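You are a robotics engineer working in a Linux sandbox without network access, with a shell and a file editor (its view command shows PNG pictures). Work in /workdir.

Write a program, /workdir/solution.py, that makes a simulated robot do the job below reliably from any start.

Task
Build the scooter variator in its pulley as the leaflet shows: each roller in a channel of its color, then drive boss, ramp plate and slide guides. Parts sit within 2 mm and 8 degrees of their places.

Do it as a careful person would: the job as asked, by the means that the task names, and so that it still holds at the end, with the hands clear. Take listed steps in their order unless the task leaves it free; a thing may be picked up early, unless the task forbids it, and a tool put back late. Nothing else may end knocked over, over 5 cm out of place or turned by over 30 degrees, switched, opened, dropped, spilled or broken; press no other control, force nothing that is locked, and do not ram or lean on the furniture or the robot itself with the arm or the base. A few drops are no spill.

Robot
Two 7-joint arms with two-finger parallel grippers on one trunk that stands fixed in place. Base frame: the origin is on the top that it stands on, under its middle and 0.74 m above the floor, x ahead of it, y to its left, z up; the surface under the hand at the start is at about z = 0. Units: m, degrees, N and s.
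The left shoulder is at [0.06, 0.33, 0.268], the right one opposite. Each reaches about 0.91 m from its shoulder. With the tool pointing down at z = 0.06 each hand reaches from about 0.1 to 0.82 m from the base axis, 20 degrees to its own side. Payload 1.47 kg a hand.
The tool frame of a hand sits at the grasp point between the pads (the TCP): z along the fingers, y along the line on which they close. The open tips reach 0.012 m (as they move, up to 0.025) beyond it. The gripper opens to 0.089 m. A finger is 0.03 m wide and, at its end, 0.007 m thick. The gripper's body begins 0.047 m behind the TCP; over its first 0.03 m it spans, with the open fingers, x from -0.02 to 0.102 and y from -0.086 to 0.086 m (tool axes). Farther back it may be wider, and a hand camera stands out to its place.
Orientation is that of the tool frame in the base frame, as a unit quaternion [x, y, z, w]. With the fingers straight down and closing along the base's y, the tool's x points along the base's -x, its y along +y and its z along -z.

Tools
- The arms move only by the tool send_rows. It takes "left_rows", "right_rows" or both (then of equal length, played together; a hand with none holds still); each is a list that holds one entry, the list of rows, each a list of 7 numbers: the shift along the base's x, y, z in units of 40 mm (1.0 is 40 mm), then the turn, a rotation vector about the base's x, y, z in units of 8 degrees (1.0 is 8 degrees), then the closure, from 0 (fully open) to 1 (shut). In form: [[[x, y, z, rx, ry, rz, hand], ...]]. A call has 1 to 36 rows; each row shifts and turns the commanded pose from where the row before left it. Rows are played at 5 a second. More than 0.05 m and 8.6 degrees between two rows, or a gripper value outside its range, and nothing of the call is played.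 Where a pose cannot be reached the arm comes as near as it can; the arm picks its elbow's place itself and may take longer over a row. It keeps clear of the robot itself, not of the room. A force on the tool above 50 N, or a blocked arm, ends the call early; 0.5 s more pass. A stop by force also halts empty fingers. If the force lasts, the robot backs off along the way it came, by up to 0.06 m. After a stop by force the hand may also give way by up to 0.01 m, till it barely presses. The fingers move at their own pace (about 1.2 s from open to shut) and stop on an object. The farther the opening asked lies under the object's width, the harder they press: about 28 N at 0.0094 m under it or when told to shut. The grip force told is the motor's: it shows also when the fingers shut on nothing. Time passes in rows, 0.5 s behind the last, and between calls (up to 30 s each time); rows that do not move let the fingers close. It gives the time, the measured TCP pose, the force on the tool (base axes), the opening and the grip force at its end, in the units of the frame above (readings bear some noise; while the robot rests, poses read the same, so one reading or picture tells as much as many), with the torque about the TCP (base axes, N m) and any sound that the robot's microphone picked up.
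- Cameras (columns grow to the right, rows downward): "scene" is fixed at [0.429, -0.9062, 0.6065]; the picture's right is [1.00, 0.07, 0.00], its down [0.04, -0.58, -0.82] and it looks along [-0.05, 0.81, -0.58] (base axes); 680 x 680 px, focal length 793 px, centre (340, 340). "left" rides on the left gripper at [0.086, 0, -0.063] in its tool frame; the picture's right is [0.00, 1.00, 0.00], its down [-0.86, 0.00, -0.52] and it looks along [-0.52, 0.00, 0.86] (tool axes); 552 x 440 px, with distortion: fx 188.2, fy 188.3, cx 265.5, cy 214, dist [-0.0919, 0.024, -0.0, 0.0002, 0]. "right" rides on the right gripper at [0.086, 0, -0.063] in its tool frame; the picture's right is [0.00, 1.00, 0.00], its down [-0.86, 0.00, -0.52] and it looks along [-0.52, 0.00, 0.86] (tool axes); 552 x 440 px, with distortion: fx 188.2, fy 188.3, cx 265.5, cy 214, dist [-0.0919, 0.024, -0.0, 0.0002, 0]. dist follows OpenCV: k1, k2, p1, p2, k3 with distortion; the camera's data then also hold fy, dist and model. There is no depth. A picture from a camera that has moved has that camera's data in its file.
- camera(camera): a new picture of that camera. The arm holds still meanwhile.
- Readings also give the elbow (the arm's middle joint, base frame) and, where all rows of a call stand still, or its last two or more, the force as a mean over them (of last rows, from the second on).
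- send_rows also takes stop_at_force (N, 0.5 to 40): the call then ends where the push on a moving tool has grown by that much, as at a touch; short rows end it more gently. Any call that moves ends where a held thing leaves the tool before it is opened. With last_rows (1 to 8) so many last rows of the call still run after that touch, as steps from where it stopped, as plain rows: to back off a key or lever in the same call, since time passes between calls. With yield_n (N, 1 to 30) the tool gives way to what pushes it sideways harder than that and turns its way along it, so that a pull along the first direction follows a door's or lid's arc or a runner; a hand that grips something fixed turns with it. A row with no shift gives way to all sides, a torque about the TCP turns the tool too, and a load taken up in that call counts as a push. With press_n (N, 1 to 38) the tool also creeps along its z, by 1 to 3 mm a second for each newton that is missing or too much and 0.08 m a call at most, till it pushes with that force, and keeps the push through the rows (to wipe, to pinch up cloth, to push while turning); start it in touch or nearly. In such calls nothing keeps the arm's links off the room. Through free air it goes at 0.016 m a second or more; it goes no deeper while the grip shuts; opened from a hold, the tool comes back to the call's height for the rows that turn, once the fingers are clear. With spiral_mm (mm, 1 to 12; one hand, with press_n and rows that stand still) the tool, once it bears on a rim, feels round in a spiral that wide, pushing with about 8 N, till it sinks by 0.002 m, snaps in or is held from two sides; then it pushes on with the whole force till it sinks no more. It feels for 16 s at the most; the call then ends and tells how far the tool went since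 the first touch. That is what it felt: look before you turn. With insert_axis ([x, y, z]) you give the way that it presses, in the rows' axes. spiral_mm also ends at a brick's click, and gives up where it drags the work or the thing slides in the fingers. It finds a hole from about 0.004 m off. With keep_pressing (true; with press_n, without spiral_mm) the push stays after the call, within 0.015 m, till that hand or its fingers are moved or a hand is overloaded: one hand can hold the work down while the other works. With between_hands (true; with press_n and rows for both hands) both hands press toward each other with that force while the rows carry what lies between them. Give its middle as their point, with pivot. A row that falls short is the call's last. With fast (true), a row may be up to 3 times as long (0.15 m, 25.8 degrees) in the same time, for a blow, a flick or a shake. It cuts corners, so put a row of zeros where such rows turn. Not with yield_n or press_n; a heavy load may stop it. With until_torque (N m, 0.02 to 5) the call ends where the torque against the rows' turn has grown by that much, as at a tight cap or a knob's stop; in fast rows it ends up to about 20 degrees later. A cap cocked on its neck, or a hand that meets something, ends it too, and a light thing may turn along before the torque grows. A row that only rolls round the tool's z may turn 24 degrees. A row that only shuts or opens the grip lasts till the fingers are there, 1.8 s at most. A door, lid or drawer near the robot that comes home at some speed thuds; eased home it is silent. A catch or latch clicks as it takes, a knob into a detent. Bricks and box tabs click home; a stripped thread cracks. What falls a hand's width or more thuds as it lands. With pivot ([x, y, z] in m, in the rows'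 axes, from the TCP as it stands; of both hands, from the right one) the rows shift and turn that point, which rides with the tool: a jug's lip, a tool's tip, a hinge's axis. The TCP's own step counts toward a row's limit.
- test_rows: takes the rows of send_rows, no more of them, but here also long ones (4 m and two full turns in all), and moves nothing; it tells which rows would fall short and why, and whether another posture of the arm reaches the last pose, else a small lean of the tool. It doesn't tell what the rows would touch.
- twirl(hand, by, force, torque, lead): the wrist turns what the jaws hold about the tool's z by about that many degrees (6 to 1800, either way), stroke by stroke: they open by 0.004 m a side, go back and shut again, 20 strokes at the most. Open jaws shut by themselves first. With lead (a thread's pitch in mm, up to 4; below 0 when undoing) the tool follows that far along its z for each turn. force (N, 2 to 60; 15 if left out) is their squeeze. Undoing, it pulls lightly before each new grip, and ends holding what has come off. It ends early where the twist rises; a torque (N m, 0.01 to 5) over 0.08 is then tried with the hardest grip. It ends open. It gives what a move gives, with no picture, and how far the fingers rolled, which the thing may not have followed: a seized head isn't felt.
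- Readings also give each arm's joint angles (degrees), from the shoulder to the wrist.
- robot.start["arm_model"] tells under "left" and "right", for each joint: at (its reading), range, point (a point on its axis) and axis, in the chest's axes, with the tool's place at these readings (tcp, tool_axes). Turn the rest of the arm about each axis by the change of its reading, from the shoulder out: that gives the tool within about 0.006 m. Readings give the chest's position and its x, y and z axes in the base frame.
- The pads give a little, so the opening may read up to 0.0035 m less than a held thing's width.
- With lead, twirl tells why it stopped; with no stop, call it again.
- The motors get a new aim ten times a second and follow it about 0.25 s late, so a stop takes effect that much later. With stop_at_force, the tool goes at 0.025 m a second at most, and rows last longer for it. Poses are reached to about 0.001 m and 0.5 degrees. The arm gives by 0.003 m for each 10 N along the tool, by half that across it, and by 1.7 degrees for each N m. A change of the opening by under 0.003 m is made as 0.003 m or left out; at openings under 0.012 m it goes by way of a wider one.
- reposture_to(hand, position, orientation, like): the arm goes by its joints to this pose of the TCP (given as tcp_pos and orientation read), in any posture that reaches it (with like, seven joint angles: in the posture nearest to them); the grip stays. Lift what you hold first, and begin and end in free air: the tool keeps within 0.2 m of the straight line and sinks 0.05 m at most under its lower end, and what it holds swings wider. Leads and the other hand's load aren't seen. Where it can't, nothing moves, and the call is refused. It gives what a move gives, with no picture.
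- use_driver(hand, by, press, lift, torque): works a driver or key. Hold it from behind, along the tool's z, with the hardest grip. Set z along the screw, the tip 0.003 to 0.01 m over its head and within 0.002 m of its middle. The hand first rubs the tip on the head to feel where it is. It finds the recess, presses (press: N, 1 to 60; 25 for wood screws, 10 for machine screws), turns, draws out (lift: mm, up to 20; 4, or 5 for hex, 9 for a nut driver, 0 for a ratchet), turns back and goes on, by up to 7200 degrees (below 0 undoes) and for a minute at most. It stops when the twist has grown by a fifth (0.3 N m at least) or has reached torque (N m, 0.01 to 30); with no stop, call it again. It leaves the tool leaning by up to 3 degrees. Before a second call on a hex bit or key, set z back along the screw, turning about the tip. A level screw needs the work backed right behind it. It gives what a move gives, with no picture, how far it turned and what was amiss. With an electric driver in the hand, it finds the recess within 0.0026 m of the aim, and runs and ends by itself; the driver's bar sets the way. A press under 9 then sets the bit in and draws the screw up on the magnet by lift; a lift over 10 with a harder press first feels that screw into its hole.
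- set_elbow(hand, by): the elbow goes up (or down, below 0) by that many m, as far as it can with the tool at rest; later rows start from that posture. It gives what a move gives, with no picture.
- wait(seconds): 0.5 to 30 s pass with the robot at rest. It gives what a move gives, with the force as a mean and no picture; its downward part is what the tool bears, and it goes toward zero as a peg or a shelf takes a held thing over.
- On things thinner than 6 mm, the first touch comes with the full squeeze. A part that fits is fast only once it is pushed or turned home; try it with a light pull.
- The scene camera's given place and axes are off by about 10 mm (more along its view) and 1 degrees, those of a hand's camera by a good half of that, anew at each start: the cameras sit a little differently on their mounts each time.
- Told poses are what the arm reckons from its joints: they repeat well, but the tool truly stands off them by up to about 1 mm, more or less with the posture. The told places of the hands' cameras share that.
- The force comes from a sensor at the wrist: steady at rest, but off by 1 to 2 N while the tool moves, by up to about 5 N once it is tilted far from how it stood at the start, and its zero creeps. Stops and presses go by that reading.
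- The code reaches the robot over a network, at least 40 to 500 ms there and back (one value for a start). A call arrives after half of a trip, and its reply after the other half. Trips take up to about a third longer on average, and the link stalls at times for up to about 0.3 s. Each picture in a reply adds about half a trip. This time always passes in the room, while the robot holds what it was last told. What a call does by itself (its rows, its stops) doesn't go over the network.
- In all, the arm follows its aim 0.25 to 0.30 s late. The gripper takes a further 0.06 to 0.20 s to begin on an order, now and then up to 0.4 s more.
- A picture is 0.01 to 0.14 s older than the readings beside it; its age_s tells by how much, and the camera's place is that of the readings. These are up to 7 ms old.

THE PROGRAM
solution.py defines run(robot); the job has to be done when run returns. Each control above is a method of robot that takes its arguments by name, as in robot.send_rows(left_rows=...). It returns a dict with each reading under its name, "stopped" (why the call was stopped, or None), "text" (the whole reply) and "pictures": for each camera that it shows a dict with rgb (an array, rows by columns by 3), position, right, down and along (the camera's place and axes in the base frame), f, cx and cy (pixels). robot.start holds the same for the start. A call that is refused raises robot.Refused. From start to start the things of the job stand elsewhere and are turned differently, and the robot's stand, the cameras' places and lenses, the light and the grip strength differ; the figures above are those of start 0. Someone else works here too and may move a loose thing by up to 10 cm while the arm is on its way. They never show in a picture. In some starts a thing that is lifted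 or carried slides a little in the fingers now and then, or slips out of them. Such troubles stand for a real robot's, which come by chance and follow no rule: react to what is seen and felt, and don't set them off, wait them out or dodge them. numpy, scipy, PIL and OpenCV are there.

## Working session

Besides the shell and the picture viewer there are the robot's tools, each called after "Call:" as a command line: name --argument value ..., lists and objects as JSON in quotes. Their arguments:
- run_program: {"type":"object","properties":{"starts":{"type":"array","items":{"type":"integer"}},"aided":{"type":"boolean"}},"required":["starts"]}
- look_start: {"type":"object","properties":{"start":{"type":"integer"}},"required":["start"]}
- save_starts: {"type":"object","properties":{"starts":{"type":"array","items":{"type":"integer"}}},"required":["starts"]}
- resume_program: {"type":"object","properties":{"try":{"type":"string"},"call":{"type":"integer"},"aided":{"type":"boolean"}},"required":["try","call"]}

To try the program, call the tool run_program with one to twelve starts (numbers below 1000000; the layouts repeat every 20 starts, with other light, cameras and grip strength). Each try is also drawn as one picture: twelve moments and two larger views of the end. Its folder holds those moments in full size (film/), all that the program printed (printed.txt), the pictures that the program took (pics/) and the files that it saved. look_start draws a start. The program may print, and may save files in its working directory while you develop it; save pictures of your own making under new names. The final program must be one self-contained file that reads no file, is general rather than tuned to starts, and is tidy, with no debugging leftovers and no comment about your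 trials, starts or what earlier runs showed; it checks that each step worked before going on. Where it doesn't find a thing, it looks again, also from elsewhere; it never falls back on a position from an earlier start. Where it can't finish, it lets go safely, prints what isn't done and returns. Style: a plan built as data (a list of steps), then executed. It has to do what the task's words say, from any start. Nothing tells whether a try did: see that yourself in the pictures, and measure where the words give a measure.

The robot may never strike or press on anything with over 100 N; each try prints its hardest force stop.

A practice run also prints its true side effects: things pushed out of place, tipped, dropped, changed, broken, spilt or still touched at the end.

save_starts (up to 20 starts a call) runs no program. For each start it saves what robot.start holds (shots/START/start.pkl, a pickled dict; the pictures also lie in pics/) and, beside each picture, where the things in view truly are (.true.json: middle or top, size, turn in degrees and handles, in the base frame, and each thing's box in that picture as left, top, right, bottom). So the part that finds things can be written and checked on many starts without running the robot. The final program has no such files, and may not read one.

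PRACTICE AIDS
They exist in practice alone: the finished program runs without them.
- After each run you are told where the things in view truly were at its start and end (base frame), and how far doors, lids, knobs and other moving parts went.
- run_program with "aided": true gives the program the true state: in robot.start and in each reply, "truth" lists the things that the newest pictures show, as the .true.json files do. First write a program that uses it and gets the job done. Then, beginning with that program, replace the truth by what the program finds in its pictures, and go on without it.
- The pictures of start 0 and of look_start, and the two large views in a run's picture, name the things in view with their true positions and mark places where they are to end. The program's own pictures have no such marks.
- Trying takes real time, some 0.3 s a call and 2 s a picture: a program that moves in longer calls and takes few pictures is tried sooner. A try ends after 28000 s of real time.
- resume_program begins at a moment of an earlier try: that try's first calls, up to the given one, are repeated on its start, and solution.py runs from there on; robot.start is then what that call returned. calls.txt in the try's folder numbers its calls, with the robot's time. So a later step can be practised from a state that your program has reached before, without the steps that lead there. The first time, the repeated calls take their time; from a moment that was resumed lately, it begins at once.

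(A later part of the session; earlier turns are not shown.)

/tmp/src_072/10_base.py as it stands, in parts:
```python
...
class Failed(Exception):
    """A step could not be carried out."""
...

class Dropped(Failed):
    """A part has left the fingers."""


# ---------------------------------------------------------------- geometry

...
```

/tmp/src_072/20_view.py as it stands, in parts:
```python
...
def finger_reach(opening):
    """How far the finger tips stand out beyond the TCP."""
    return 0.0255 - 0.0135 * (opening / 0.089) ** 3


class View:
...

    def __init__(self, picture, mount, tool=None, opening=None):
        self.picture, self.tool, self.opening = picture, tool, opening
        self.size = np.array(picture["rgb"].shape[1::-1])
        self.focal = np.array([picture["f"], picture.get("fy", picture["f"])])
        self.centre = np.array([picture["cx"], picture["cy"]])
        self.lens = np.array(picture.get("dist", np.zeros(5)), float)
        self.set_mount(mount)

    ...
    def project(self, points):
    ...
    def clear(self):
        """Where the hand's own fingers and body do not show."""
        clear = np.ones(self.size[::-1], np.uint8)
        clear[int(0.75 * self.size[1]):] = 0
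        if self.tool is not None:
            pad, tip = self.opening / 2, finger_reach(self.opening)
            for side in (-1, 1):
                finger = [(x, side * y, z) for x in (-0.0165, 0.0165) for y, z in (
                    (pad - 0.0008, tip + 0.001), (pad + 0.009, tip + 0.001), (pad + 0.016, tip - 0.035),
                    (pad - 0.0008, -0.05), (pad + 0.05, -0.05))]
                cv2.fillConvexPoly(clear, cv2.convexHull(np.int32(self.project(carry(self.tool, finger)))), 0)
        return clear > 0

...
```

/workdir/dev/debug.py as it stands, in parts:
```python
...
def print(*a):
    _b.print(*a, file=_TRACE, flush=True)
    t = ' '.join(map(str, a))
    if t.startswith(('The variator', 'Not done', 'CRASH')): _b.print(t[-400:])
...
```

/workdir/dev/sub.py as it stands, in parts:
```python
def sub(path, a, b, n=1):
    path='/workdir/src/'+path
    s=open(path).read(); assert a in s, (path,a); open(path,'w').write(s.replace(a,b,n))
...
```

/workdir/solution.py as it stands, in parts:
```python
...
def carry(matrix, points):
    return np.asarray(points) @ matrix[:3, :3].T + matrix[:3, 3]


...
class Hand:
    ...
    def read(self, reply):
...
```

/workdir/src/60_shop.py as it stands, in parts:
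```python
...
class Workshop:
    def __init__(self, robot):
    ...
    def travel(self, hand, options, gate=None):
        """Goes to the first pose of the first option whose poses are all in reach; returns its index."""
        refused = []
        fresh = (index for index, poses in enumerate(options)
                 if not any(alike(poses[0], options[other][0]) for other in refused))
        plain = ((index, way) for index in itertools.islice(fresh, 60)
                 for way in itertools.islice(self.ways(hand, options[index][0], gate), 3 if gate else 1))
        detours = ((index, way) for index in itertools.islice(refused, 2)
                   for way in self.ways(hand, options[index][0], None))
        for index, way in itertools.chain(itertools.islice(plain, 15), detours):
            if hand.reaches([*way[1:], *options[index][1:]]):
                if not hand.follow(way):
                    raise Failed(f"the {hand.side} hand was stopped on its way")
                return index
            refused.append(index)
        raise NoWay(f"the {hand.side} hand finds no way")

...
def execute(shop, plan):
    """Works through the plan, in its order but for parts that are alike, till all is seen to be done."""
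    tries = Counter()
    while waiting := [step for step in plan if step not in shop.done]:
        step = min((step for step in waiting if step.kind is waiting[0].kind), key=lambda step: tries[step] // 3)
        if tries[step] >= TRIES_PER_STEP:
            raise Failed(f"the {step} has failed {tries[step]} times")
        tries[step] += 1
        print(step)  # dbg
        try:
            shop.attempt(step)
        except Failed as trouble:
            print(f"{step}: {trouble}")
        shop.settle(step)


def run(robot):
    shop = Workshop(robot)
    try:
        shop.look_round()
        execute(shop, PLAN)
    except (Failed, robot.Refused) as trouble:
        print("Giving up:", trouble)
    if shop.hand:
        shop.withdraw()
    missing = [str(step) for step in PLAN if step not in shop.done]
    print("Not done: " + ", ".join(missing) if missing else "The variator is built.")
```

```bash
cd /workdir; cat src/40_hand.py src/50_checks.py | grep -v '# dbg$'
```

```text
# ---------------------------------------------------------------- moving a hand
# A pose is (x, y, z, yaw, lean): the TCP, the heading in which the camera looks, and the
# tool's turn from upright about the line on which the fingers close.

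DOWN = np.diag([-1.0, 1.0, -1.0])
FULL_OPENING, FINGER_HALF_WIDTH, CARRY_Z, CLEAR_Z = 0.089, 0.015, 0.071, 0.12
UPPER_ARM, FOREARM, WRIST_OFFSET, FLANGE = 0.298, 0.351, 0.076, 0.247
HAND_BALLS = np.array([
    (0, 0, -0.07, 0.028), (0, 0.035, -0.07, 0.028), (0, -0.035, -0.07, 0.028),
    (0, 0.02, -0.105, 0.04), (0, -0.02, -0.105, 0.04), (0, 0, -0.15, 0.046), (0, 0, -0.2, 0.048),
    (0, 0, -0.25, 0.052), (0.088, 0, -0.068, 0.024), (0.06, 0, -0.09, 0.014),
    (-0.042, 0.015, -0.09, 0.027), (-0.042, -0.015, -0.09, 0.027)])


def tool_axes(poses):
    return turn("z", poses[..., 3]) @ DOWN @ turn("y", poses[..., 4])


def tool_frame(pose):
    return frame(tool_axes(pose), pose[:3])


def pose_of(tool):
    yaw = bearing(tool[:3, 1]) - 90
    return np.r_[tool[:3, 3], wrap(yaw), np.degrees(np.arctan2(-tool[:3, 2] @ polar(1, yaw), -tool[2, 2]))]


def raised(pose, by):
    return pose + [0, 0, by, 0, 0]


def alike(pose, other):
    return (abs(wrap(pose - other)) < [0.015, 0.015, 0.015, 45, 10]).all()


def hand_balls(opening):
    """Balls (x, y, z, radius) in the tool frame that together cover the hand."""
    pad, tip = opening / 2, finger_reach(opening)
    finger = [(x, pad + radius, tip - back, radius)
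              for radius, back, count in ((0.0005, 0.0005, 2), (0.0035, 0.0035, 6), (0.0045, 0.011, 5),
                                          (0.007, 0.019, 3), (0.008, 0.032, 2))
              for x in np.linspace(-1, 1, count) * (FINGER_HALF_WIDTH - radius)]
    finger.append((0, pad + 0.018, tip - 0.055, 0.017))
    return np.vstack([HAND_BALLS, finger, np.multiply(finger, [1, -1, 1, 1])])


def ball_centres(poses, balls):
    return poses[..., None, :3] + balls[:, :3] @ np.swapaxes(tool_axes(poses), -1, -2)


def in_steps(poses, step, degrees):
    """The way through the poses, from the first on, in steps no longer than these."""
    result = []
    for start, end in zip(poses, poses[1:]):
        change = np.r_[end[:3] - start[:3], wrap(end[3:] - start[3:])]
        count = int(np.ceil(max(norm(change[:3]) / step, norm(change[3:]) / degrees, 1)))
        result.append(start + change * np.arange(1, count + 1)[:, None] / count)
    return np.vstack(result)


def arc(centre, start, end, past_back, least, most=np.inf):
    """Points from start to end that wind round the centre, within these radii between the ends."""
    offsets = np.array([start, end]) - centre
    first, sweep = bearing(offsets[0]), bearing(offsets[1]) - bearing(offsets[0])
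    sweep -= past_back * np.copysign(360, sweep)
    share = np.linspace(0, 1, max(5, int(abs(sweep) / 25) + 2))
    radii = norm(offsets[0]) * (1 - share) + norm(offsets[1]) * share
    radii[1:-1] = radii[1:-1].clip(least, most)
    return centre + polar(radii, first + sweep * share)[:, :2]


class Hand:
    def __init__(self, robot, side):
        self.robot, self.side, self.shoulder = robot, side, SHOULDERS[side]
        self.mount, self.calibrated = np.zeros(6), False
        self.setbacks = 0       # how often it has failed to take over the work
        self.closure = 0.0
        self.load = None        # the Load between the fingers
        self.read(robot.start)

    def read(self, reply):
        orientation = Rotation.from_quat(reply[f"{self.side}_orientation"])
        self.tool = frame(orientation.as_matrix(), reply[f"{self.side}_tcp_pos"])
        self.pose = pose_of(self.tool)
        self.opening, self.joints = reply[f"{self.side}_gripper_width"], reply[f"{self.side}_joint angles"]
        if self.load and (self.opening < 0.006 or "left the tool" in (reply["stopped"] or "")):
            name, self.load = self.load.kind.name, None
            raise Dropped(f"the {name} slipped out of the fingers")

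    def view_in(self, reply):
        return View(reply["pictures"][self.side], self.mount, self.tool, self.opening)

    def look(self):
        return self.view_in(self.robot.camera(camera=self.side))

    def rows(self, poses):
        axes = Rotation.from_matrix(np.concatenate([[self.tool[:3, :3]], tool_axes(poses)]))
        shifts = np.diff(np.vstack([self.pose[:3], poses[:, :3]]), axis=0) / 0.04
        turns = (axes[1:] * axes[:-1].inv()).as_rotvec(degrees=True) / 8
        return np.column_stack([shifts, turns, np.full(len(poses), self.closure)]).tolist()

    def send(self, rows, **options):
        """Plays the rows; returns why the robot stopped early, if it did."""
        for first in range(0, len(rows), 36):
            reply = self.robot.send_rows(**{f"{self.side}_rows": [rows[first:first + 36]]}, **options)
            self.read(reply)
            if reply["stopped"]:
                return reply["stopped"]

    def still(self, count):
        return [[0.0] * 6 + [self.closure]] * count

    def move(self, *poses, step=0.035, rest=1, **options):
        step = step if self.load is None else min(step, 0.02)
        return self.send(self.rows(in_steps([self.pose, *poses], step, 8)) + self.still(rest), **options)

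    def follow(self, way):
        """Goes along a way through free air, in legs if the hand is empty; returns whether it arrived."""
        poses = in_steps([self.pose, *way], 0.035, 8)
        for leg in [way] if self.load else np.array_split(poses, np.ceil(len(poses) / 10)):
            if self.move(*leg):
                return False
            if abs(self.joints[2]) > 15 and not self.load and self.lowest(self.pose) > CARRY_Z + 0.012:
                self.raise_elbow()
        return norm(self.pose[:3] - way[-1, :3]) < 0.008

    def raise_elbow(self):
        """Brings the elbow, which strays aside as the arm moves, back over the line to the wrist."""
        posture = np.multiply(self.joints, [1, 1, 0, 1, 0, 1, 1]) + self.joints[2] * np.eye(7)[0]
        orientation = Rotation.from_matrix(self.tool[:3, :3]).as_quat()
        with suppress(self.robot.Refused):
            self.read(self.robot.reposture_to(hand=self.side, position=self.pose[:3].tolist(),
                                              orientation=orientation.tolist(), like=posture.tolist()))

    def feel_to(self, pose, force):
        """Moves slowly to the pose; returns whether a touch stopped it."""
        return bool(self.move(pose, step=0.003, rest=0, stop_at_force=force))

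    def home_in(self, pose):
        """Comes down on the pose in stages, each making up for what the last one missed."""
        for height in (0.006, 0.003, 0.0):
            self.move(raised(pose, height), step=0.015, rest=2)

    def set_opening(self, opening):
        self.closure = float(np.clip(1 - opening / FULL_OPENING, 0, 1))
        self.send(self.still(1))

    def reaches(self, poses):
        rows = self.rows(np.array(poses))
        return "every row is in reach" in self.robot.test_rows(**{f"{self.side}_rows": [rows]})["text"].lower()

    def roll(self, poses):
        """The wrist's last joint, roughly: 0 has the camera on the side away from the shoulder."""
        return wrap(poses[..., 3] - bearing(poses[..., :3] - self.shoulder) - 180)

    def winding(self):
        """The present roll; near half a turn, only the joint tells which way round it goes."""
        joint = self.joints[6] * np.sign(self.shoulder[1])
        return joint + wrap(self.roll(self.pose) - joint)

    def wrist(self, poses):
        """With the elbow up: the wrist's place from the shoulder, and the shoulder's from the tool's axis."""
        along = tool_axes(poses)[..., 2]
        inward = self.shoulder - (poses[..., :3] - FLANGE * along)
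        aside = inward - (inward * along).sum(-1, keepdims=True) * along
        return WRIST_OFFSET * aside / norm(aside)[..., None] - inward, aside

    def elbow(self, poses):
        wrist, _ = self.wrist(poses)
        stretch = norm(wrist)
        opening = np.arccos(np.clip((UPPER_ARM ** 2 + stretch ** 2 - FOREARM ** 2) / (2 * UPPER_ARM * stretch), -1, 1))
        rise = np.arcsin(wrist[..., 2] / stretch) + opening
        return self.shoulder + polar(UPPER_ARM * np.cos(rise), bearing(wrist), UPPER_ARM * np.sin(rise))

    def slack(self, poses):
        """How far the poses are from the arm's limits: below 0 is out of reach, 1 is easy."""
        (wrist, aside), axes = self.wrist(poses), tool_axes(poses)
        roll = np.degrees(np.arccos(np.clip(-(axes[..., 0] * aside).sum(-1) / norm(aside), -1, 1)))
        forearm, tool = (np.degrees(np.arctan2(-way[..., 2], (way * polar(1, bearing(wrist))).sum(-1)))
                         for way in (self.shoulder + wrist - self.elbow(poses), axes[..., 2]))
        bend = wrap(tool - forearm)     # a wrist that gets straight flips over
        return np.minimum.reduce([(norm(wrist) - 0.135) / 0.04, (0.642 - norm(wrist)) / 0.04, (156 - roll) / 40,
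                                  (norm(aside) - 0.12) / 0.04, (bend - 22) / 12, np.ones_like(roll)])

    def balls(self):
        balls = hand_balls(FULL_OPENING * (1 - self.closure) if self.load is None else self.opening)
        return balls if self.load is None else np.vstack([balls, self.load.balls()])

    def lowest(self, pose):
        balls = self.balls()
        return (ball_centres(pose, balls)[:, 2] - balls[:, 3]).min()

    def aloft(self, pose, z=CARRY_Z):
        """The pose, raised till all of the hand and its load is above z."""
        return raised(pose, max(0.0, z - self.lowest(pose)))

    def ways(self, start, goal, gate=None):
        """Ways that lead up, across and down to the goal: round the shoulder, or straight.

        With a gate (centre, radius), the first ones stay outside that circle for as long as they can."""
        for height in (CARRY_Z, 0.15, 0.29):
            ends = np.array([self.aloft(start, height), self.aloft(goal, height)])
            wide, close, tight = (arc(self.shoulder[:2], *ends[:, :2], False, *radii)
                                  for radii in ((0.23, np.inf), (0.23, 0.28), (0.17, 0.17)))
            tracks = [wide, np.linspace(*ends[:, :2], 5), close] + [tight] * (height > 0.2)
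            if gate and height == CARRY_Z:
                centre, radius = gate
                entry = centre + polar(radius, bearing(goal[:2] - centre))[:2]
                rounds = [arc(centre, start[:2], entry, past_back, radius) for past_back in (False, True)]
                tracks = [np.vstack([track, goal[:2]]) for track in sorted(rounds, key=len)] + tracks
            ends[:, 3] = self.roll(ends)
            for track in tracks:
                lengths = np.r_[0, np.cumsum(norm(np.diff(track, axis=0)) + 1e-6)]
                way = ends[0] + (ends[1] - ends[0]) * lengths[:, None] / lengths[-1]
                way[:, :2] = track
                way[:, 3] += bearing(way[:, :3] - self.shoulder) + 180
                yield np.vstack([way, goal])


# ---------------------------------------------------------------- checking the work
# seat is a frame on the pulley's axis, at the mat's height, with x towards the part's place.

PLATE_TOP, GUIDE_TOP = 0.054, 0.0637
SEATED_RADIUS = {"roller": 0.030, "guide": GUIDE_RADIUS}
# For a part on the pulley: the height at which it shows, its least width, the widest gap in its colour,
# and how far out it is looked for.
LUMPS = {"roller": (0.041, 0.0135, 0.006, 0.062), "plate": (0.056, 0.033, 0.0, 0.16),
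         "guide": (0.060, 0.0125, 0.004, 0.056)}


def share(view, material, points):
    """How much of these points, as far as they are seen, shows the material."""
    values = view.shows(material, points)
    return np.nansum(values) / max(np.isfinite(values).sum(), 1)


def covered(view, spot):
    return share(view, "gold", carry(pulley_frame(spot), ring(0.036, PLATE_TOP, 36))) > 0.6


def roller_sits(view, seat, kind):
    """Whether a roller lies at the foot of this channel, and between its walls."""
    angle, across = lattice(np.radians([-48, -25, 0, 25]), [-0.005, 0, 0.005]).T
    top = carry(seat, np.column_stack([0.030 + 0.01 * np.sin(angle), across, 0.036 + 0.01 * np.cos(angle)]))
    walls = carry(seat, lattice([0.026, 0.030, 0.034], [-0.0105, 0.0105], [0.040]))
    shares = [share(view, kind.material, points) for points in (top[:3], top[3:], walls)]
    return shares[0] > 0.3 and shares[1] > 0.58 and shares[2] < 0.3


def boss_sits(view, seat):
    """Whether the boss's bright end, with its dark hole, shows over the bore."""
    hole, end = (np.median(view.sample(view.colours[..., 1], carry(seat, ring(radius, 0.066, 16))))
                 for radius in (0.003, 0.0078))
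    return end > 3 * hole + 0.22


def plate_sits(view, spot):
    """Whether the plate's three notches lie round the fins."""
    plate, agreeing = fit_plate(view, pulley_frame(spot) @ frame(SEATS["plate"].turns[0], SEATS["plate"].origin))
    offsets = np.array(list(notch_offsets(spot, plate).values()))
    return agreeing >= 35 and abs(offsets).max() < 0.002


def notch_taken(view, seat):
    """Whether something dark hides the plate beside this notch."""
    beside = lattice(GUIDE_RADIUS + span(0.004, 0.002), [-0.007, 0.007], [PLATE_TOP])
    return share(view, "dark", carry(seat, beside)) > 0.3


def guide_misses(view, seat):
    """How far a guide's top edges show from their places, where the plate is behind them."""
    rows = [((GUIDE_RADIUS + x, side * 0.0085, GUIDE_TOP), (0, -side, 0), (1, 0, 0))
            for side in (-1, 1) for x in (-0.005, -0.0035, -0.002)]
    edges = Edges.repeated(rows, [0])
    eye = carry(np.linalg.inv(seat), view.position)
    shows, pixels, _ = edges.find(view, seat, 5)
    found = carry(np.linalg.inv(seat), view.at_height(pixels, seat[2, 3] + GUIDE_TOP))
    misses = np.where(shows, ((found - edges.points) * edges.outward).sum(1), 0.01)
    return np.median(misses[((eye - edges.points) * edges.outward).sum(1) > 0].reshape(-1, 3), axis=1)


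def lumps(view, kind, spot):
    """The parts of this kind that show on the pulley, in their seats or not."""
    z, width, gap, radius = LUMPS[kind.shape]
    mask, cell = view.looks[kind.material] * view.clear, MM if kind is PLATE else MM / 2
    ticks = span(radius, cell)
    cells = carry(pulley_frame(spot), lattice(ticks, ticks, [z])).reshape(len(ticks), -1, 3)
    plan = np.uint8((view.sample(mask, cells) > 0.5) & (norm(cells[..., :2] - spot[:2]) < radius))
    plan = cv2.morphologyEx(plan, cv2.MORPH_CLOSE, np.ones((int(gap / cell) | 1,) * 2))
    cv2.drawContours(plan, cv2.findContours(plan, cv2.RETR_EXTERNAL, cv2.CHAIN_APPROX_NONE)[0], -1, 1, -1)
    disc = cv2.getStructuringElement(cv2.MORPH_ELLIPSE, (int(width / cell) | 1,) * 2)
    count, labels = cv2.connectedComponents(cv2.morphologyEx(plan, cv2.MORPH_OPEN, disc))
    for k in range(1, count):
        centre, nearest = cells[labels == k].mean(0), norm(cells[labels == k][:, :2] - spot[:2]).min()
        if nearest < 0.05 if kind is PLATE else 0.018 < norm(centre[:2] - spot[:2]) < radius - 0.005:
            yield Part(kind, centre, 0.0, astray=True)


def hidden_colours(view, spot):
    """An image that is 1 where the mat, a mark or a roller should show and does not, and -1 where one shows."""
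    roller = 0.9 * corners(SHAPES["roller"][:1]) @ LYING.T + [SEATED_RADIUS["roller"], 0, 0.036]
    patches = [roller[roller[:, 2] > 0.038], lattice([0.0575, 0.0595], [-0.0055, 0.0055], [RIM_Z]),
               lattice([0.044, 0.051], [-0.004, 0.004], [0.032])]
    due = np.uint8(view.without(stand_outline(spot, RIM_Z)).clear)
    shows = np.clip(view.looks["red"] + view.looks["gold"] + due * view.looks["ground"], 0, 1)
    for patch, axes in itertools.product(patches, turn("z", range(0, 360, 60))):
        cv2.fillConvexPoly(due, cv2.convexHull(np.int32(view.project(carry(pulley_frame(spot), patch @ axes.T)))), 1)
    return np.float32(view.clear * (due * (1 - shows) - shows))


def boss_on_pulley(views, spot):
    """The frame of a boss that stands or lies on the filled pulley, found by what it hides; else None."""
    hull = np.vstack([ring(radius, z, 12) for radius, z in ((0.0125, -0.025), (0.0145, 0.008), (0.0095, 0.025))])
    images = [cv2.resize(hidden_colours(view, spot), None, fx=0.5, fy=0.5, interpolation=cv2.INTER_AREA)
              for view in views]

    def axes(poses):
        return turn("z", poses[..., 3]) @ turn("x", poses[..., 4])

    def within(image, pixels):
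        return image[cv2.fillConvexPoly(np.zeros(image.shape, np.uint8), cv2.convexHull(pixels), 1) > 0].sum()

    def evidence(poses):
        points = (poses[:, None, :3] + hull @ np.swapaxes(axes(poses), -1, -2)).clip([-1, -1, RIM_Z])
        return sum(np.array([within(image, pixels) for pixels in np.int32(view.project(points) / 2)])
                   for view, image in zip(views, images))

    xs, ys = (middle + span(0.056, 0.008) for middle in spot[:2])
    poses = np.vstack([[*spot[:2], 0.041, 0, 0], lattice(xs, ys, [0.071], [0], [0, 180]),
                       lattice(xs, ys, [0.06], range(0, 360, 30), [35, 60, 85])])
    for step in (0.004, 0.002, 0.002, 0.001):
        nudges = step * lattice(*[(-1, 0, 1)] * 5) * [1, 1, 0.5, 3000, 3000]
        poses = np.vstack([pose + nudges for pose in poses[np.argsort(-evidence(poses))[:int(2000 * step)]]])
    scores = evidence(poses) / len(views)
    best = poses[scores.argmax()]
    return frame(axes(best), best[:3]) @ frame(origin=-0.025 * UP) if scores.max() > 25 and best[2] > 0.048 else None
```

```bash
cd /workdir; grep -l "CRASH" runs/0[5-7]*/trace.txt | tr '\n' ' '; echo; grep -h "Giving up" runs/0[5-7]*/trace.txt runs/055*/printed.txt | cut -c1-140 | sort | uniq -c | sort -rn | head -20; for f in $(grep -l "CRASH" runs/0[5-7]*/trace.txt); do echo $f; grep -A30 CRASH $f | tail -3 | cut -c1-160; done; python3 -m pyflakes solution.py 2>&1 | head; awk 'length>120' solution.py | wc -l; python3 - <<'E'
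import ast,re,collections
s=open('/workdir/solution.py').read()
t=ast.parse(s)
names=collections.Counter(re.findall(r'[A-Za-z_][A-Za-z_0-9]*',s))
defs=set()
for n in ast.walk(t):
    if isinstance(n,(ast.FunctionDef,ast.ClassDef)): defs.add(n.name)
    elif isinstance(n,ast.Name) and isinstance(n.ctx,ast.Store): defs.add(n.id)
    elif isinstance(n,ast.Attribute) and isinstance(n.ctx,ast.Store): defs.add(n.attr)
    elif isinstance(n,ast.arg): defs.add(n.arg)
    elif isinstance(n,ast.alias): defs.add(n.asname or n.name)
print([d for d in defs if names[d]<2])
print(names['Dropped'])
for fn in ast.walk(t):
    if isinstance(fn,ast.FunctionDef):
        st={n.id for n in ast.walk(fn) if isinstance(n,ast.Name) and isinstance(n.ctx,ast.Store)}|{a.arg for a in fn.args.args}
        ld={n.id for n in ast.walk(fn) if isinstance(n,ast.Name) and isinstance(n.ctx,ast.Load)}
        u=st-ld-{'_','self','cls'}
        if u: print(fn.name,u)
E
```

```text
      3 Giving up: the yellow roller at 300 degrees has failed 9 times
      2 Giving up: the red roller at 240 degrees has failed 9 times
      1 Giving up: the yellow roller at 60 degrees has failed 12 times
      1 Giving up: the yellow roller at 300 degrees has failed 12 times
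      1 Giving up: the yellow roller at 180 degrees has failed 9 times
      1 Giving up: the yellow roller at 180 degrees has failed 16 times
      1 Giving up: the slide guide at 270 degrees has failed 12 times
      1 Giving up: the red roller at 240 degrees has failed 2 times
      1 Giving up: the red roller at 240 degrees has failed 16 times
      1 Giving up: the red roller at 240 degrees has failed 12 times
python3.13: No module named pyflakes
0
['run', '__str__']
2
```

```bash
cd /workdir; python3 - <<'E'
exec(open('/workdir/dev/sub.py').read())
sub('10_base.py','''class Dropped(Failed):
    """A part has left the fingers."""


''','')
sub('40_hand.py','raise Dropped(','raise Failed(')
sub('20_view.py','def __init__(self, picture, mount, tool=None, opening=None):','def __init__(self, picture, mount, tool, opening):')
sub('20_view.py','''        if self.tool is not None:
            pad, tip = self.opening / 2, finger_reach(self.opening)
            for side in (-1, 1):
                finger = [(x, side * y, z) for x in (-0.0165, 0.0165) for y, z in (
                    (pad - 0.0008, tip + 0.001), (pad + 0.009, tip + 0.001), (pad + 0.016, tip - 0.035),
                    (pad - 0.0008, -0.05), (pad + 0.05, -0.05))]
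                cv2.fillConvexPoly(clear, cv2.convexHull(np.int32(self.project(carry(self.tool, finger)))), 0)
''','''        pad, tip = self.opening / 2, finger_reach(self.opening)
        for side in (-1, 1):
            finger = [(x, side * y, z) for x in (-0.0165, 0.0165) for y, z in (
                (pad - 0.0008, tip + 0.001), (pad + 0.009, tip + 0.001), (pad + 0.016, tip - 0.035),
                (pad - 0.0008, -0.05), (pad + 0.05, -0.05))]
            cv2.fillConvexPoly(clear, cv2.convexHull(np.int32(self.project(carry(self.tool, finger)))), 0)
''')
sub('60_shop.py','''        except Failed as trouble:
            print(f"{step}: {trouble}")''','''        except (Failed, ValueError) as trouble:     # a fit with too little to go on raises ValueError
            print(f"{step}: {trouble}")''')
sub('60_shop.py','except (Failed, robot.Refused) as trouble:','except (Failed, ValueError, robot.Refused) as trouble:')
E
grep -n "Dropped" -r src dev/debug.py; grep -n "View(" src/*.py; dev/build.sh final; awk 'length>120' solution.py | wc -l; grep -n "dbg\|truth\|open(\|pickle\|print(" solution.py; sed -n 20,36p solution.py; python3 -c "
import importlib.util as u
s=u.spec_from_file_location('solution','/workdir/solution.py'); import sys; m=u.module_from_spec(s); sys.modules['solution']=m; s.loader.exec_module(m); print([str(x) for x in m.PLAN])"; md5sum solution.py; cp solution.py /workdir/dev/final_074.py
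```

```text
src/40_hand.py:92:        return View(reply["pictures"][self.side], self.mount, self.tool, self.opening)
2029 solution.py
0
2015:            print(f"{step}: {trouble}")
2025:        print("Giving up:", trouble)
2029:    print("Not done: " + ", ".join(missing) if missing else "The variator is built.")
UP = np.array([0.0, 0.0, 1.0])
HANDS = ("left", "right")


class Failed(Exception):
    """A step could not be carried out."""


class NoWay(Failed):
    """A hand cannot get where it should."""


# ---------------------------------------------------------------- geometry

def turn(axis, degrees):
    """Rotation matrix (or a stack of them) about the axis 'x', 'y' or 'z'."""
    angle = np.radians(np.asarray(degrees, float))
['red roller at 0 degrees', 'red roller at 120 degrees', 'red roller at 240 degrees', 'yellow roller at 60 degrees', 'yellow roller at 180 degrees', 'yellow roller at 300 degrees', 'drive boss', 'ramp plate', 'slide guide at 30 degrees', 'slide guide at 150 degrees', 'slide guide at 270 degrees']
6304e27036980fd583b404b598d03a94  solution.py
```

Call:
run_program --starts '[200,201,202,203,204,205,206,207,208,209]' --aided false

```text
start 200: the program ran to its end; ended at 824 s after 514 calls; force stops 0; side effects: none; picture: runs/074_start200/film.png
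truly, at the start (base frame, m): red roller middle [0.218, 0.021, 0.02], turned -48.0 degrees; yellow roller middle [0.253, -0.018, 0.02], turned -48.0 degrees; red roller middle [0.288, -0.056, 0.02], turned -48.0 degrees; yellow roller middle [0.258, 0.057, 0.02], turned -48.0 degrees; red roller middle [0.293, 0.019, 0.02], turned -48.0 degrees; yellow roller middle [0.328, -0.02, 0.02], turned -48.0 degrees; drive boss middle [0.48, -0.143, 0.025], turned 144.0 degrees; ramp plate middle [0.562, -0.293, 0.01], turned -159.0 degrees; slide guide middle [0.22, -0.14, 0.008], turned 153.0 degrees; slide guide middle [0.261, -0.301, 0.008], turned 139.0 degrees; slide guide middle [0.463, -0.434, 0.008], turned -175.0 degrees; leaflet middle [0.622, -0.009, 0.133], turned -44.0 degrees; roller rest middle [0.273, 0.0, 0.007], turned -48.0 degrees; variator pulley middle [0.357, -0.209, 0.035], turned -45.0 degrees
truly, at the end (base frame, m): drive boss middle [0.357, -0.208, 0.041], turned 132.0 degrees; ramp plate middle [0.358, -0.208, 0.055], turned -163.0 degrees; slide guide middle [0.344, -0.164, 0.056], turned 107.0 degrees; slide guide middle [0.403, -0.219, 0.056], turned -13.0 degrees; slide guide middle [0.326, -0.242, 0.056], turned -133.0 degrees; variator pulley middle [0.357, -0.208, 0.035], turned -43.0 degrees; roller rest middle [0.273, 0.0, 0.007], turned -48.0 degrees; leaflet middle [0.622, -0.009, 0.133], turned -44.0 degrees
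red roller at 0 degrees: the red roller has moved
The variator is built.

start 201: the program ran to its end; ended at 1026 s after 588 calls; force stops 0; side effects: none; picture: runs/074_start201/film.png
truly, at the start (base frame, m): red roller middle [0.284, 0.388, 0.02], turned -81.0 degrees; yellow roller middle [0.293, 0.336, 0.02], turned -81.0 degrees; red roller middle [0.301, 0.285, 0.02], turned -81.0 degrees; yellow roller middle [0.337, 0.396, 0.02], turned -81.0 degrees; red roller middle [0.346, 0.345, 0.02], turned -81.0 degrees; yellow roller middle [0.354, 0.294, 0.02], turned -81.0 degrees; drive boss middle [0.194, 0.342, 0.025], turned 83.0 degrees; ramp plate middle [0.201, -0.089, 0.01], turned -13.0 degrees; slide guide middle [0.332, -0.052, 0.008], turned -63.0 degrees; slide guide middle [0.109, 0.11, 0.008], turned -12.0 degrees; slide guide middle [0.311, -0.246, 0.008], turned 101.0 degrees; leaflet middle [0.578, 0.161, 0.133], turned -101.0 degrees; variator pulley middle [0.255, 0.15, 0.035], turned -90.0 degrees; roller rest middle [0.319, 0.34, 0.007], turned -81.0 degrees
truly, at the end (base frame, m): drive boss middle [0.255, 0.15, 0.041], turned 54.0 degrees; ramp plate middle [0.255, 0.15, 0.055], turned 29.0 degrees; slide guide middle [0.209, 0.151, 0.056], turned 179.0 degrees; slide guide middle [0.278, 0.109, 0.056], turned -62.0 degrees; slide guide middle [0.279, 0.188, 0.056], turned 59.0 degrees; variator pulley middle [0.256, 0.15, 0.035], turned -92.0 degrees; roller rest middle [0.319, 0.34, 0.007], turned -81.0 degrees; leaflet middle [0.578, 0.161, 0.133], turned -101.0 degrees
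drive boss: the drive boss slipped out of the fingers
slide guide at 30 degrees: the slide guide has moved
slide guide at 30 degrees: the slide guide slipped out of the fingers
The variator is built.

start 202: the program ran to its end; ended at 657 s after 458 calls; force stops 0; side effects: none; picture: runs/074_start202/film.png
truly, at the start (base frame, m): red roller middle [0.21, 0.414, 0.02], turned -79.0 degrees; yellow roller middle [0.22, 0.363, 0.02], turned -79.0 degrees; red roller middle [0.23, 0.312, 0.02], turned -79.0 degrees; yellow roller middle [0.263, 0.424, 0.02], turned -79.0 degrees; red roller middle [0.273, 0.373, 0.02], turned -79.0 degrees; yellow roller middle [0.283, 0.322, 0.02], turned -79.0 degrees; drive boss middle [0.23, -0.156, 0.025], turned 84.0 degrees; ramp plate middle [0.312, -0.039, 0.01], turned 153.0 degrees; slide guide middle [0.179, 0.133, 0.008], turned 66.0 degrees; slide guide middle [0.199, 0.043, 0.008], turned -18.0 degrees; slide guide middle [0.278, -0.251, 0.008], turned 161.0 degrees; variator pulley middle [0.305, 0.15, 0.035], turned -90.0 degrees; leaflet middle [0.596, 0.228, 0.133], turned -75.0 degrees
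truly, at the end (base frame, m): drive boss middle [0.305, 0.151, 0.041], turned 116.0 degrees; ramp plate middle [0.305, 0.151, 0.055], turned 152.0 degrees; slide guide middle [0.258, 0.149, 0.056], turned -178.0 degrees; slide guide middle [0.326, 0.191, 0.056], turned 62.0 degrees; slide guide middle [0.329, 0.112, 0.056], turned -58.0 degrees; variator pulley middle [0.305, 0.15, 0.035], turned -88.0 degrees; leaflet middle [0.596, 0.228, 0.133], turned -75.0 degrees; roller rest middle [0.247, 0.367, 0.007], turned -79.0 degrees
The variator is built.

start 203: the program ran to its end; ended at 782 s after 535 calls; force stops 0; side effects: none; picture: runs/074_start203/film.png
truly, at the start (base frame, m): red roller middle [0.301, 0.407, 0.02], turned -124.0 degrees; yellow roller middle [0.272, 0.364, 0.02], turned -124.0 degrees; red roller middle [0.242, 0.321, 0.02], turned -124.0 degrees; yellow roller middle [0.346, 0.376, 0.02], turned -124.0 degrees; red roller middle [0.316, 0.333, 0.02], turned -124.0 degrees; yellow roller middle [0.287, 0.29, 0.02], turned -124.0 degrees; drive boss middle [0.137, 0.172, 0.025], turned -111.0 degrees; ramp plate middle [0.293, -0.032, 0.01], turned 76.0 degrees; slide guide middle [0.198, -0.203, 0.008], turned 44.0 degrees; slide guide middle [0.273, -0.13, 0.008], turned -86.0 degrees; slide guide middle [0.149, 0.089, 0.008], turned 92.0 degrees; leaflet middle [0.561, 0.18, 0.133], turned -108.0 degrees; roller rest middle [0.294, 0.348, 0.007], turned -124.0 degrees; variator pulley middle [0.255, 0.15, 0.035], turned -90.0 degrees
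truly, at the end (base frame, m): drive boss middle [0.255, 0.15, 0.041], turned -141.0 degrees; ramp plate middle [0.254, 0.15, 0.055], turned 149.0 degrees; slide guide middle [0.276, 0.11, 0.056], turned -60.0 degrees; slide guide middle [0.209, 0.151, 0.056], turned 179.0 degrees; slide guide middle [0.278, 0.188, 0.056], turned 59.0 degrees; variator pulley middle [0.255, 0.149, 0.035], turned -91.0 degrees; roller rest middle [0.294, 0.348, 0.007], turned -124.0 degrees; leaflet middle [0.561, 0.18, 0.133], turned -108.0 degrees
The variator is built.

start 204: the program ran to its end; ended at 938 s after 571 calls; force stops 0; side effects: none; picture: runs/074_start204/film.png
truly, at the start (base frame, m): red roller middle [0.196, 0.397, 0.02], turned -73.0 degrees; yellow roller middle [0.211, 0.348, 0.02], turned -73.0 degrees; red roller middle [0.227, 0.298, 0.02], turned -73.0 degrees; yellow roller middle [0.247, 0.413, 0.02], turned -73.0 degrees; red roller middle [0.263, 0.364, 0.02], turned -73.0 degrees; yellow roller middle [0.278, 0.314, 0.02], turned -73.0 degrees; drive boss middle [0.215, -0.177, 0.025], turned 13.0 degrees; ramp plate middle [0.128, -0.044, 0.01], turned 108.0 degrees; slide guide middle [0.422, 0.237, 0.008], turned -110.0 degrees; slide guide middle [0.152, 0.111, 0.008], turned -99.0 degrees; slide guide middle [0.233, -0.003, 0.008], turned 24.0 degrees; leaflet middle [0.584, 0.168, 0.133], turned -97.0 degrees; variator pulley middle [0.255, 0.15, 0.035], turned -90.0 degrees
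truly, at the end (base frame, m): red roller middle [0.231, 0.166, 0.036], turned -33.0 degrees; drive boss middle [0.255, 0.151, 0.041], turned 40.0 degrees; ramp plate middle [0.255, 0.15, 0.055], turned 147.0 degrees; slide guide middle [0.276, 0.11, 0.056], turned -63.0 degrees; slide guide middle [0.209, 0.153, 0.056], turned 177.0 degrees; slide guide middle [0.281, 0.189, 0.056], turned 57.0 degrees; variator pulley middle [0.255, 0.15, 0.035], turned -93.0 degrees; roller rest middle [0.237, 0.355, 0.007], turned -73.0 degrees; leaflet middle [0.584, 0.168, 0.133], turned -97.0 degrees
The variator is built.

start 205: the program ran to its end; ended at 765 s after 442 calls; force stops 0; side effects: none; picture: runs/074_start205/film.png
truly, at the start (base frame, m): red roller middle [0.141, -0.056, 0.02], turned -41.0 degrees; yellow roller middle [0.18, -0.091, 0.02], turned -41.0 degrees; red roller middle [0.219, -0.125, 0.02], turned -41.0 degrees; yellow roller middle [0.177, -0.016, 0.02], turned -41.0 degrees; red roller middle [0.216, -0.05, 0.02], turned -41.0 degrees; yellow roller middle [0.254, -0.085, 0.02], turned -41.0 degrees; drive boss middle [0.275, -0.273, 0.025], turned 54.0 degrees; ramp plate middle [0.416, -0.412, 0.01], turned 43.0 degrees; slide guide middle [0.496, -0.246, 0.008], turned -96.0 degrees; slide guide middle [0.247, -0.173, 0.008], turned -42.0 degrees; slide guide middle [0.473, -0.198, 0.008], turned -79.0 degrees; leaflet middle [0.539, -0.024, 0.133], turned -38.0 degrees; variator pulley middle [0.357, -0.209, 0.035], turned -45.0 degrees; roller rest middle [0.198, -0.071, 0.007], turned -41.0 degrees
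truly, at the end (base frame, m): red roller middle [0.378, -0.229, 0.036], turned -45.0 degrees; yellow roller middle [0.338, -0.188, 0.036], turned -45.0 degrees; red roller middle [0.365, -0.181, 0.036], turned -105.0 degrees; yellow roller middle [0.351, -0.237, 0.036], turned -105.0 degrees; red roller middle [0.33, -0.216, 0.036], turned -165.0 degrees; yellow roller middle [0.386, -0.202, 0.036], turned 15.0 degrees; drive boss middle [0.358, -0.208, 0.041], turned 68.0 degrees; ramp plate middle [0.358, -0.208, 0.055], turned 75.0 degrees; slide guide middle [0.402, -0.22, 0.056], turned -15.0 degrees; slide guide middle [0.325, -0.241, 0.056], turned -135.0 degrees; slide guide middle [0.346, -0.164, 0.056], turned 105.0 degrees; variator pulley middle [0.358, -0.209, 0.035], turned -45.0 degrees; leaflet middle [0.539, -0.024, 0.133], turned -38.0 degrees; roller rest middle [0.198, -0.071, 0.007], turned -41.0 degrees
The variator is built.

start 206: the program ran to its end; ended at 851 s after 577 calls; force stops 0; side effects: none; picture: runs/074_start206/film.png
truly, at the start (base frame, m): red roller middle [0.225, 0.348, 0.02], turned -87.0 degrees; yellow roller middle [0.227, 0.296, 0.02], turned -87.0 degrees; red roller middle [0.23, 0.244, 0.02], turned -87.0 degrees; yellow roller middle [0.279, 0.35, 0.02], turned -87.0 degrees; red roller middle [0.281, 0.299, 0.02], turned -87.0 degrees; yellow roller middle [0.284, 0.247, 0.02], turned -87.0 degrees; drive boss middle [0.091, 0.163, 0.025], turned 152.0 degrees; ramp plate middle [0.27, -0.165, 0.01], turned 91.0 degrees; slide guide middle [0.316, -0.046, 0.008], turned 146.0 degrees; slide guide middle [0.342, 0.102, 0.008], turned -87.0 degrees; slide guide middle [0.098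, 0.028, 0.008], turned -52.0 degrees; leaflet middle [0.528, 0.024, 0.133], turned -81.0 degrees; variator pulley middle [0.205, 0.1, 0.035], turned -90.0 degrees; roller rest middle [0.254, 0.297, 0.007], turned -87.0 degrees
truly, at the end (base frame, m): drive boss middle [0.205, 0.101, 0.041], turned -150.0 degrees; ramp plate middle [0.205, 0.101, 0.055], turned 148.0 degrees; slide guide middle [0.23, 0.139, 0.056], turned 58.0 degrees; slide guide middle [0.159, 0.102, 0.056], turned 178.0 degrees; slide guide middle [0.227, 0.06, 0.056], turned -62.0 degrees; variator pulley middle [0.205, 0.1, 0.035], turned -92.0 degrees; roller rest middle [0.254, 0.297, 0.007], turned -87.0 degrees; leaflet middle [0.528, 0.024, 0.133], turned -81.0 degrees
yellow roller at 60 degrees: the yellow roller has moved
yellow roller at 300 degrees: the yellow roller is not where it was seen
The variator is built.

start 207: the program ran to its end; ended at 713 s after 522 calls; force stops 0; side effects: none; picture: runs/074_start207/film.png
truly, at the start (base frame, m): red roller middle [0.46, 0.454, 0.02], turned -103.0 degrees; yellow roller middle [0.448, 0.403, 0.02], turned -103.0 degrees; red roller middle [0.436, 0.353, 0.02], turned -103.0 degrees; yellow roller middle [0.512, 0.441, 0.02], turned -103.0 degrees; red roller middle [0.5, 0.391, 0.02], turned -103.0 degrees; yellow roller middle [0.488, 0.34, 0.02], turned -103.0 degrees; drive boss middle [0.115, -0.122, 0.025], turned -38.0 degrees; ramp plate middle [0.29, 0.049, 0.01], turned 109.0 degrees; slide guide middle [0.169, -0.053, 0.008], turned 8.0 degrees; slide guide middle [0.165, 0.142, 0.008], turned 131.0 degrees; slide guide middle [0.164, 0.19, 0.008], turned -104.0 degrees; leaflet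 middle [0.491, -0.054, 0.133], turned -133.0 degrees; roller rest middle [0.474, 0.396, 0.007], turned -103.0 degrees; variator pulley middle [0.357, 0.209, 0.035], turned -135.0 degrees
truly, at the end (base frame, m): drive boss middle [0.357, 0.209, 0.041], turned 6.0 degrees; ramp plate middle [0.357, 0.209, 0.055], turned 105.0 degrees; slide guide middle [0.325, 0.242, 0.056], turned 136.0 degrees; slide guide middle [0.346, 0.164, 0.056], turned -105.0 degrees; slide guide middle [0.402, 0.221, 0.056], turned 15.0 degrees; variator pulley middle [0.358, 0.209, 0.035], turned -134.0 degrees; roller rest middle [0.474, 0.396, 0.007], turned -103.0 degrees; leaflet middle [0.491, -0.054, 0.133], turned -133.0 degrees
slide guide at 30 degrees: the slide guide slipped out of the fingers
slide guide at 30 degrees: the slide guide slipped out of the fingers
The variator is built.

start 208: the program ran to its end; ended at 991 s after 572 calls; force stops 0; side effects: none; picture: runs/074_start208/film.png
truly, at the start (base frame, m): red roller middle [0.432, 0.569, 0.02], turned -114.0 degrees; yellow roller middle [0.411, 0.521, 0.02], turned -114.0 degrees; red roller middle [0.39, 0.474, 0.02], turned -114.0 degrees; yellow roller middle [0.481, 0.547, 0.02], turned -114.0 degrees; red roller middle [0.461, 0.5, 0.02], turned -114.0 degrees; yellow roller middle [0.44, 0.452, 0.02], turned -114.0 degrees; ramp plate middle [0.212, 0.133, 0.01], turned -27.0 degrees; slide guide middle [0.11, 0.064, 0.008], turned 84.0 degrees; slide guide middle [0.171, 0.388, 0.008], turned 73.0 degrees; slide guide middle [0.392, 0.13, 0.008], turned -49.0 degrees; leaflet middle [0.509, 0.013, 0.133], turned -135.0 degrees; roller rest middle [0.436, 0.51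, 0.007], turned -114.0 degrees; variator pulley middle [0.357, 0.279, 0.035], turned -135.0 degrees
truly, at the end (base frame, m): drive boss middle [0.357, 0.28, 0.041], turned -175.0 degrees; ramp plate middle [0.357, 0.28, 0.055], turned -16.0 degrees; slide guide middle [0.343, 0.236, 0.056], turned -106.0 degrees; slide guide middle [0.401, 0.291, 0.056], turned 13.0 degrees; slide guide middle [0.325, 0.314, 0.056], turned 134.0 degrees; variator pulley middle [0.357, 0.28, 0.035], turned -137.0 degrees; roller rest middle [0.436, 0.51, 0.007], turned -114.0 degrees; leaflet middle [0.509, 0.013, 0.133], turned -135.0 degrees; belt cleaner can middle [0.255, -0.396, 0.095], turned -121.0 degrees
slide guide at 30 degrees: the slide guide slipped out of the fingers
slide guide at 150 degrees: the slide guide has moved
The variator is built.

start 209: the program ran to its end; ended at 716 s after 501 calls; force stops 0; side effects: none; picture: runs/074_start209/film.png
truly, at the start (base frame, m): red roller middle [0.429, 0.445, 0.02], turned -126.0 degrees; yellow roller middle [0.398, 0.403, 0.02], turned -126.0 degrees; red roller middle [0.368, 0.361, 0.02], turned -126.0 degrees; yellow roller middle [0.472, 0.413, 0.02], turned -126.0 degrees; red roller middle [0.442, 0.371, 0.02], turned -126.0 degrees; yellow roller middle [0.411, 0.329, 0.02], turned -126.0 degrees; drive boss middle [0.56, 0.19, 0.025], turned -136.0 degrees; ramp plate middle [0.202, 0.057, 0.01], turned 17.0 degrees; slide guide middle [0.474, 0.138, 0.008], turned 32.0 degrees; slide guide middle [0.065, 0.119, 0.008], turned 97.0 degrees; slide guide middle [0.321, -0.002, 0.008], turned -58.0 degrees; leaflet middle [0.636, 0.021, 0.133], turned -146.0 degrees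; roller rest middle [0.42, 0.386, 0.007], turned -126.0 degrees; variator pulley middle [0.357, 0.209, 0.035], turned -135.0 degrees
truly, at the end (base frame, m): drive boss middle [0.357, 0.208, 0.041], turned -149.0 degrees; ramp plate middle [0.357, 0.208, 0.055], turned 108.0 degrees; slide guide middle [0.348, 0.163, 0.056], turned -103.0 degrees; slide guide middle [0.401, 0.222, 0.056], turned 18.0 degrees; slide guide middle [0.323, 0.239, 0.056], turned 138.0 degrees; variator pulley middle [0.357, 0.208, 0.035], turned -133.0 degrees; roller rest middle [0.42, 0.386, 0.007], turned -126.0 degrees; leaflet middle [0.636, 0.021, 0.133], turned -146.0 degrees
The variator is built.
```

```bash
cd /workdir; ls runs/074_start200 runs/074_start200/pics | head -30; ls runs/074_start200/pics | wc -l; cat runs/074_start200/pics/$(ls runs/074_start200/pics | grep json | sed -n 30p) | head -c 900; echo; cat runs/074_start200/printed.txt; head -20 runs/074_start200/calls.txt
```

```text
runs/074_start200:
calls.txt
film
film.png
pics
printed.txt
solution.py

runs/074_start200/pics:
000_left.json
000_left.png
000_right.json
000_right.png
000_scene.json
000_scene.png
002_left.json
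002_left.png
004_right.json
004_right.png
024_right.json
024_right.png
028_right.json
028_right.png
033_right.json
033_right.png
036_right.json
036_right.png
041_right.json
041_right.png
045_right.json
182
{"position": [0.2238, 0.0354, 0.164], "right": [0.8644, -0.5028, -0.0], "down": [-0.4294, -0.7382, 0.5203], "along": [-0.2615, -0.4496, -0.854], "f": 188.2, "cx": 265.5, "cy": 214.0, "fy": 188.3, "dist": [-0.0919, 0.024, -0.0, 0.0002, 0], "model": "radial", "age_s": 0.073}
red roller at 0 degrees: the red roller has moved
The variator is built.
1 2.1 s send_rows
2 2.3 s camera
3 4.7 s send_rows
4 5.0 s camera
5 7.1 s test_rows
6 9.9 s send_rows
7 12.5 s send_rows
8 15.1 s send_rows
9 16.4 s reposture_to
10 19.0 s send_rows
11 20.3 s reposture_to
12 22.9 s send_rows
13 24.6 s reposture_to
14 24.9 s test_rows
15 27.3 s send_rows
16 29.0 s reposture_to
17 31.4 s send_rows
18 32.7 s reposture_to
19 33.0 s camera
20 34.5 s test_rows
```

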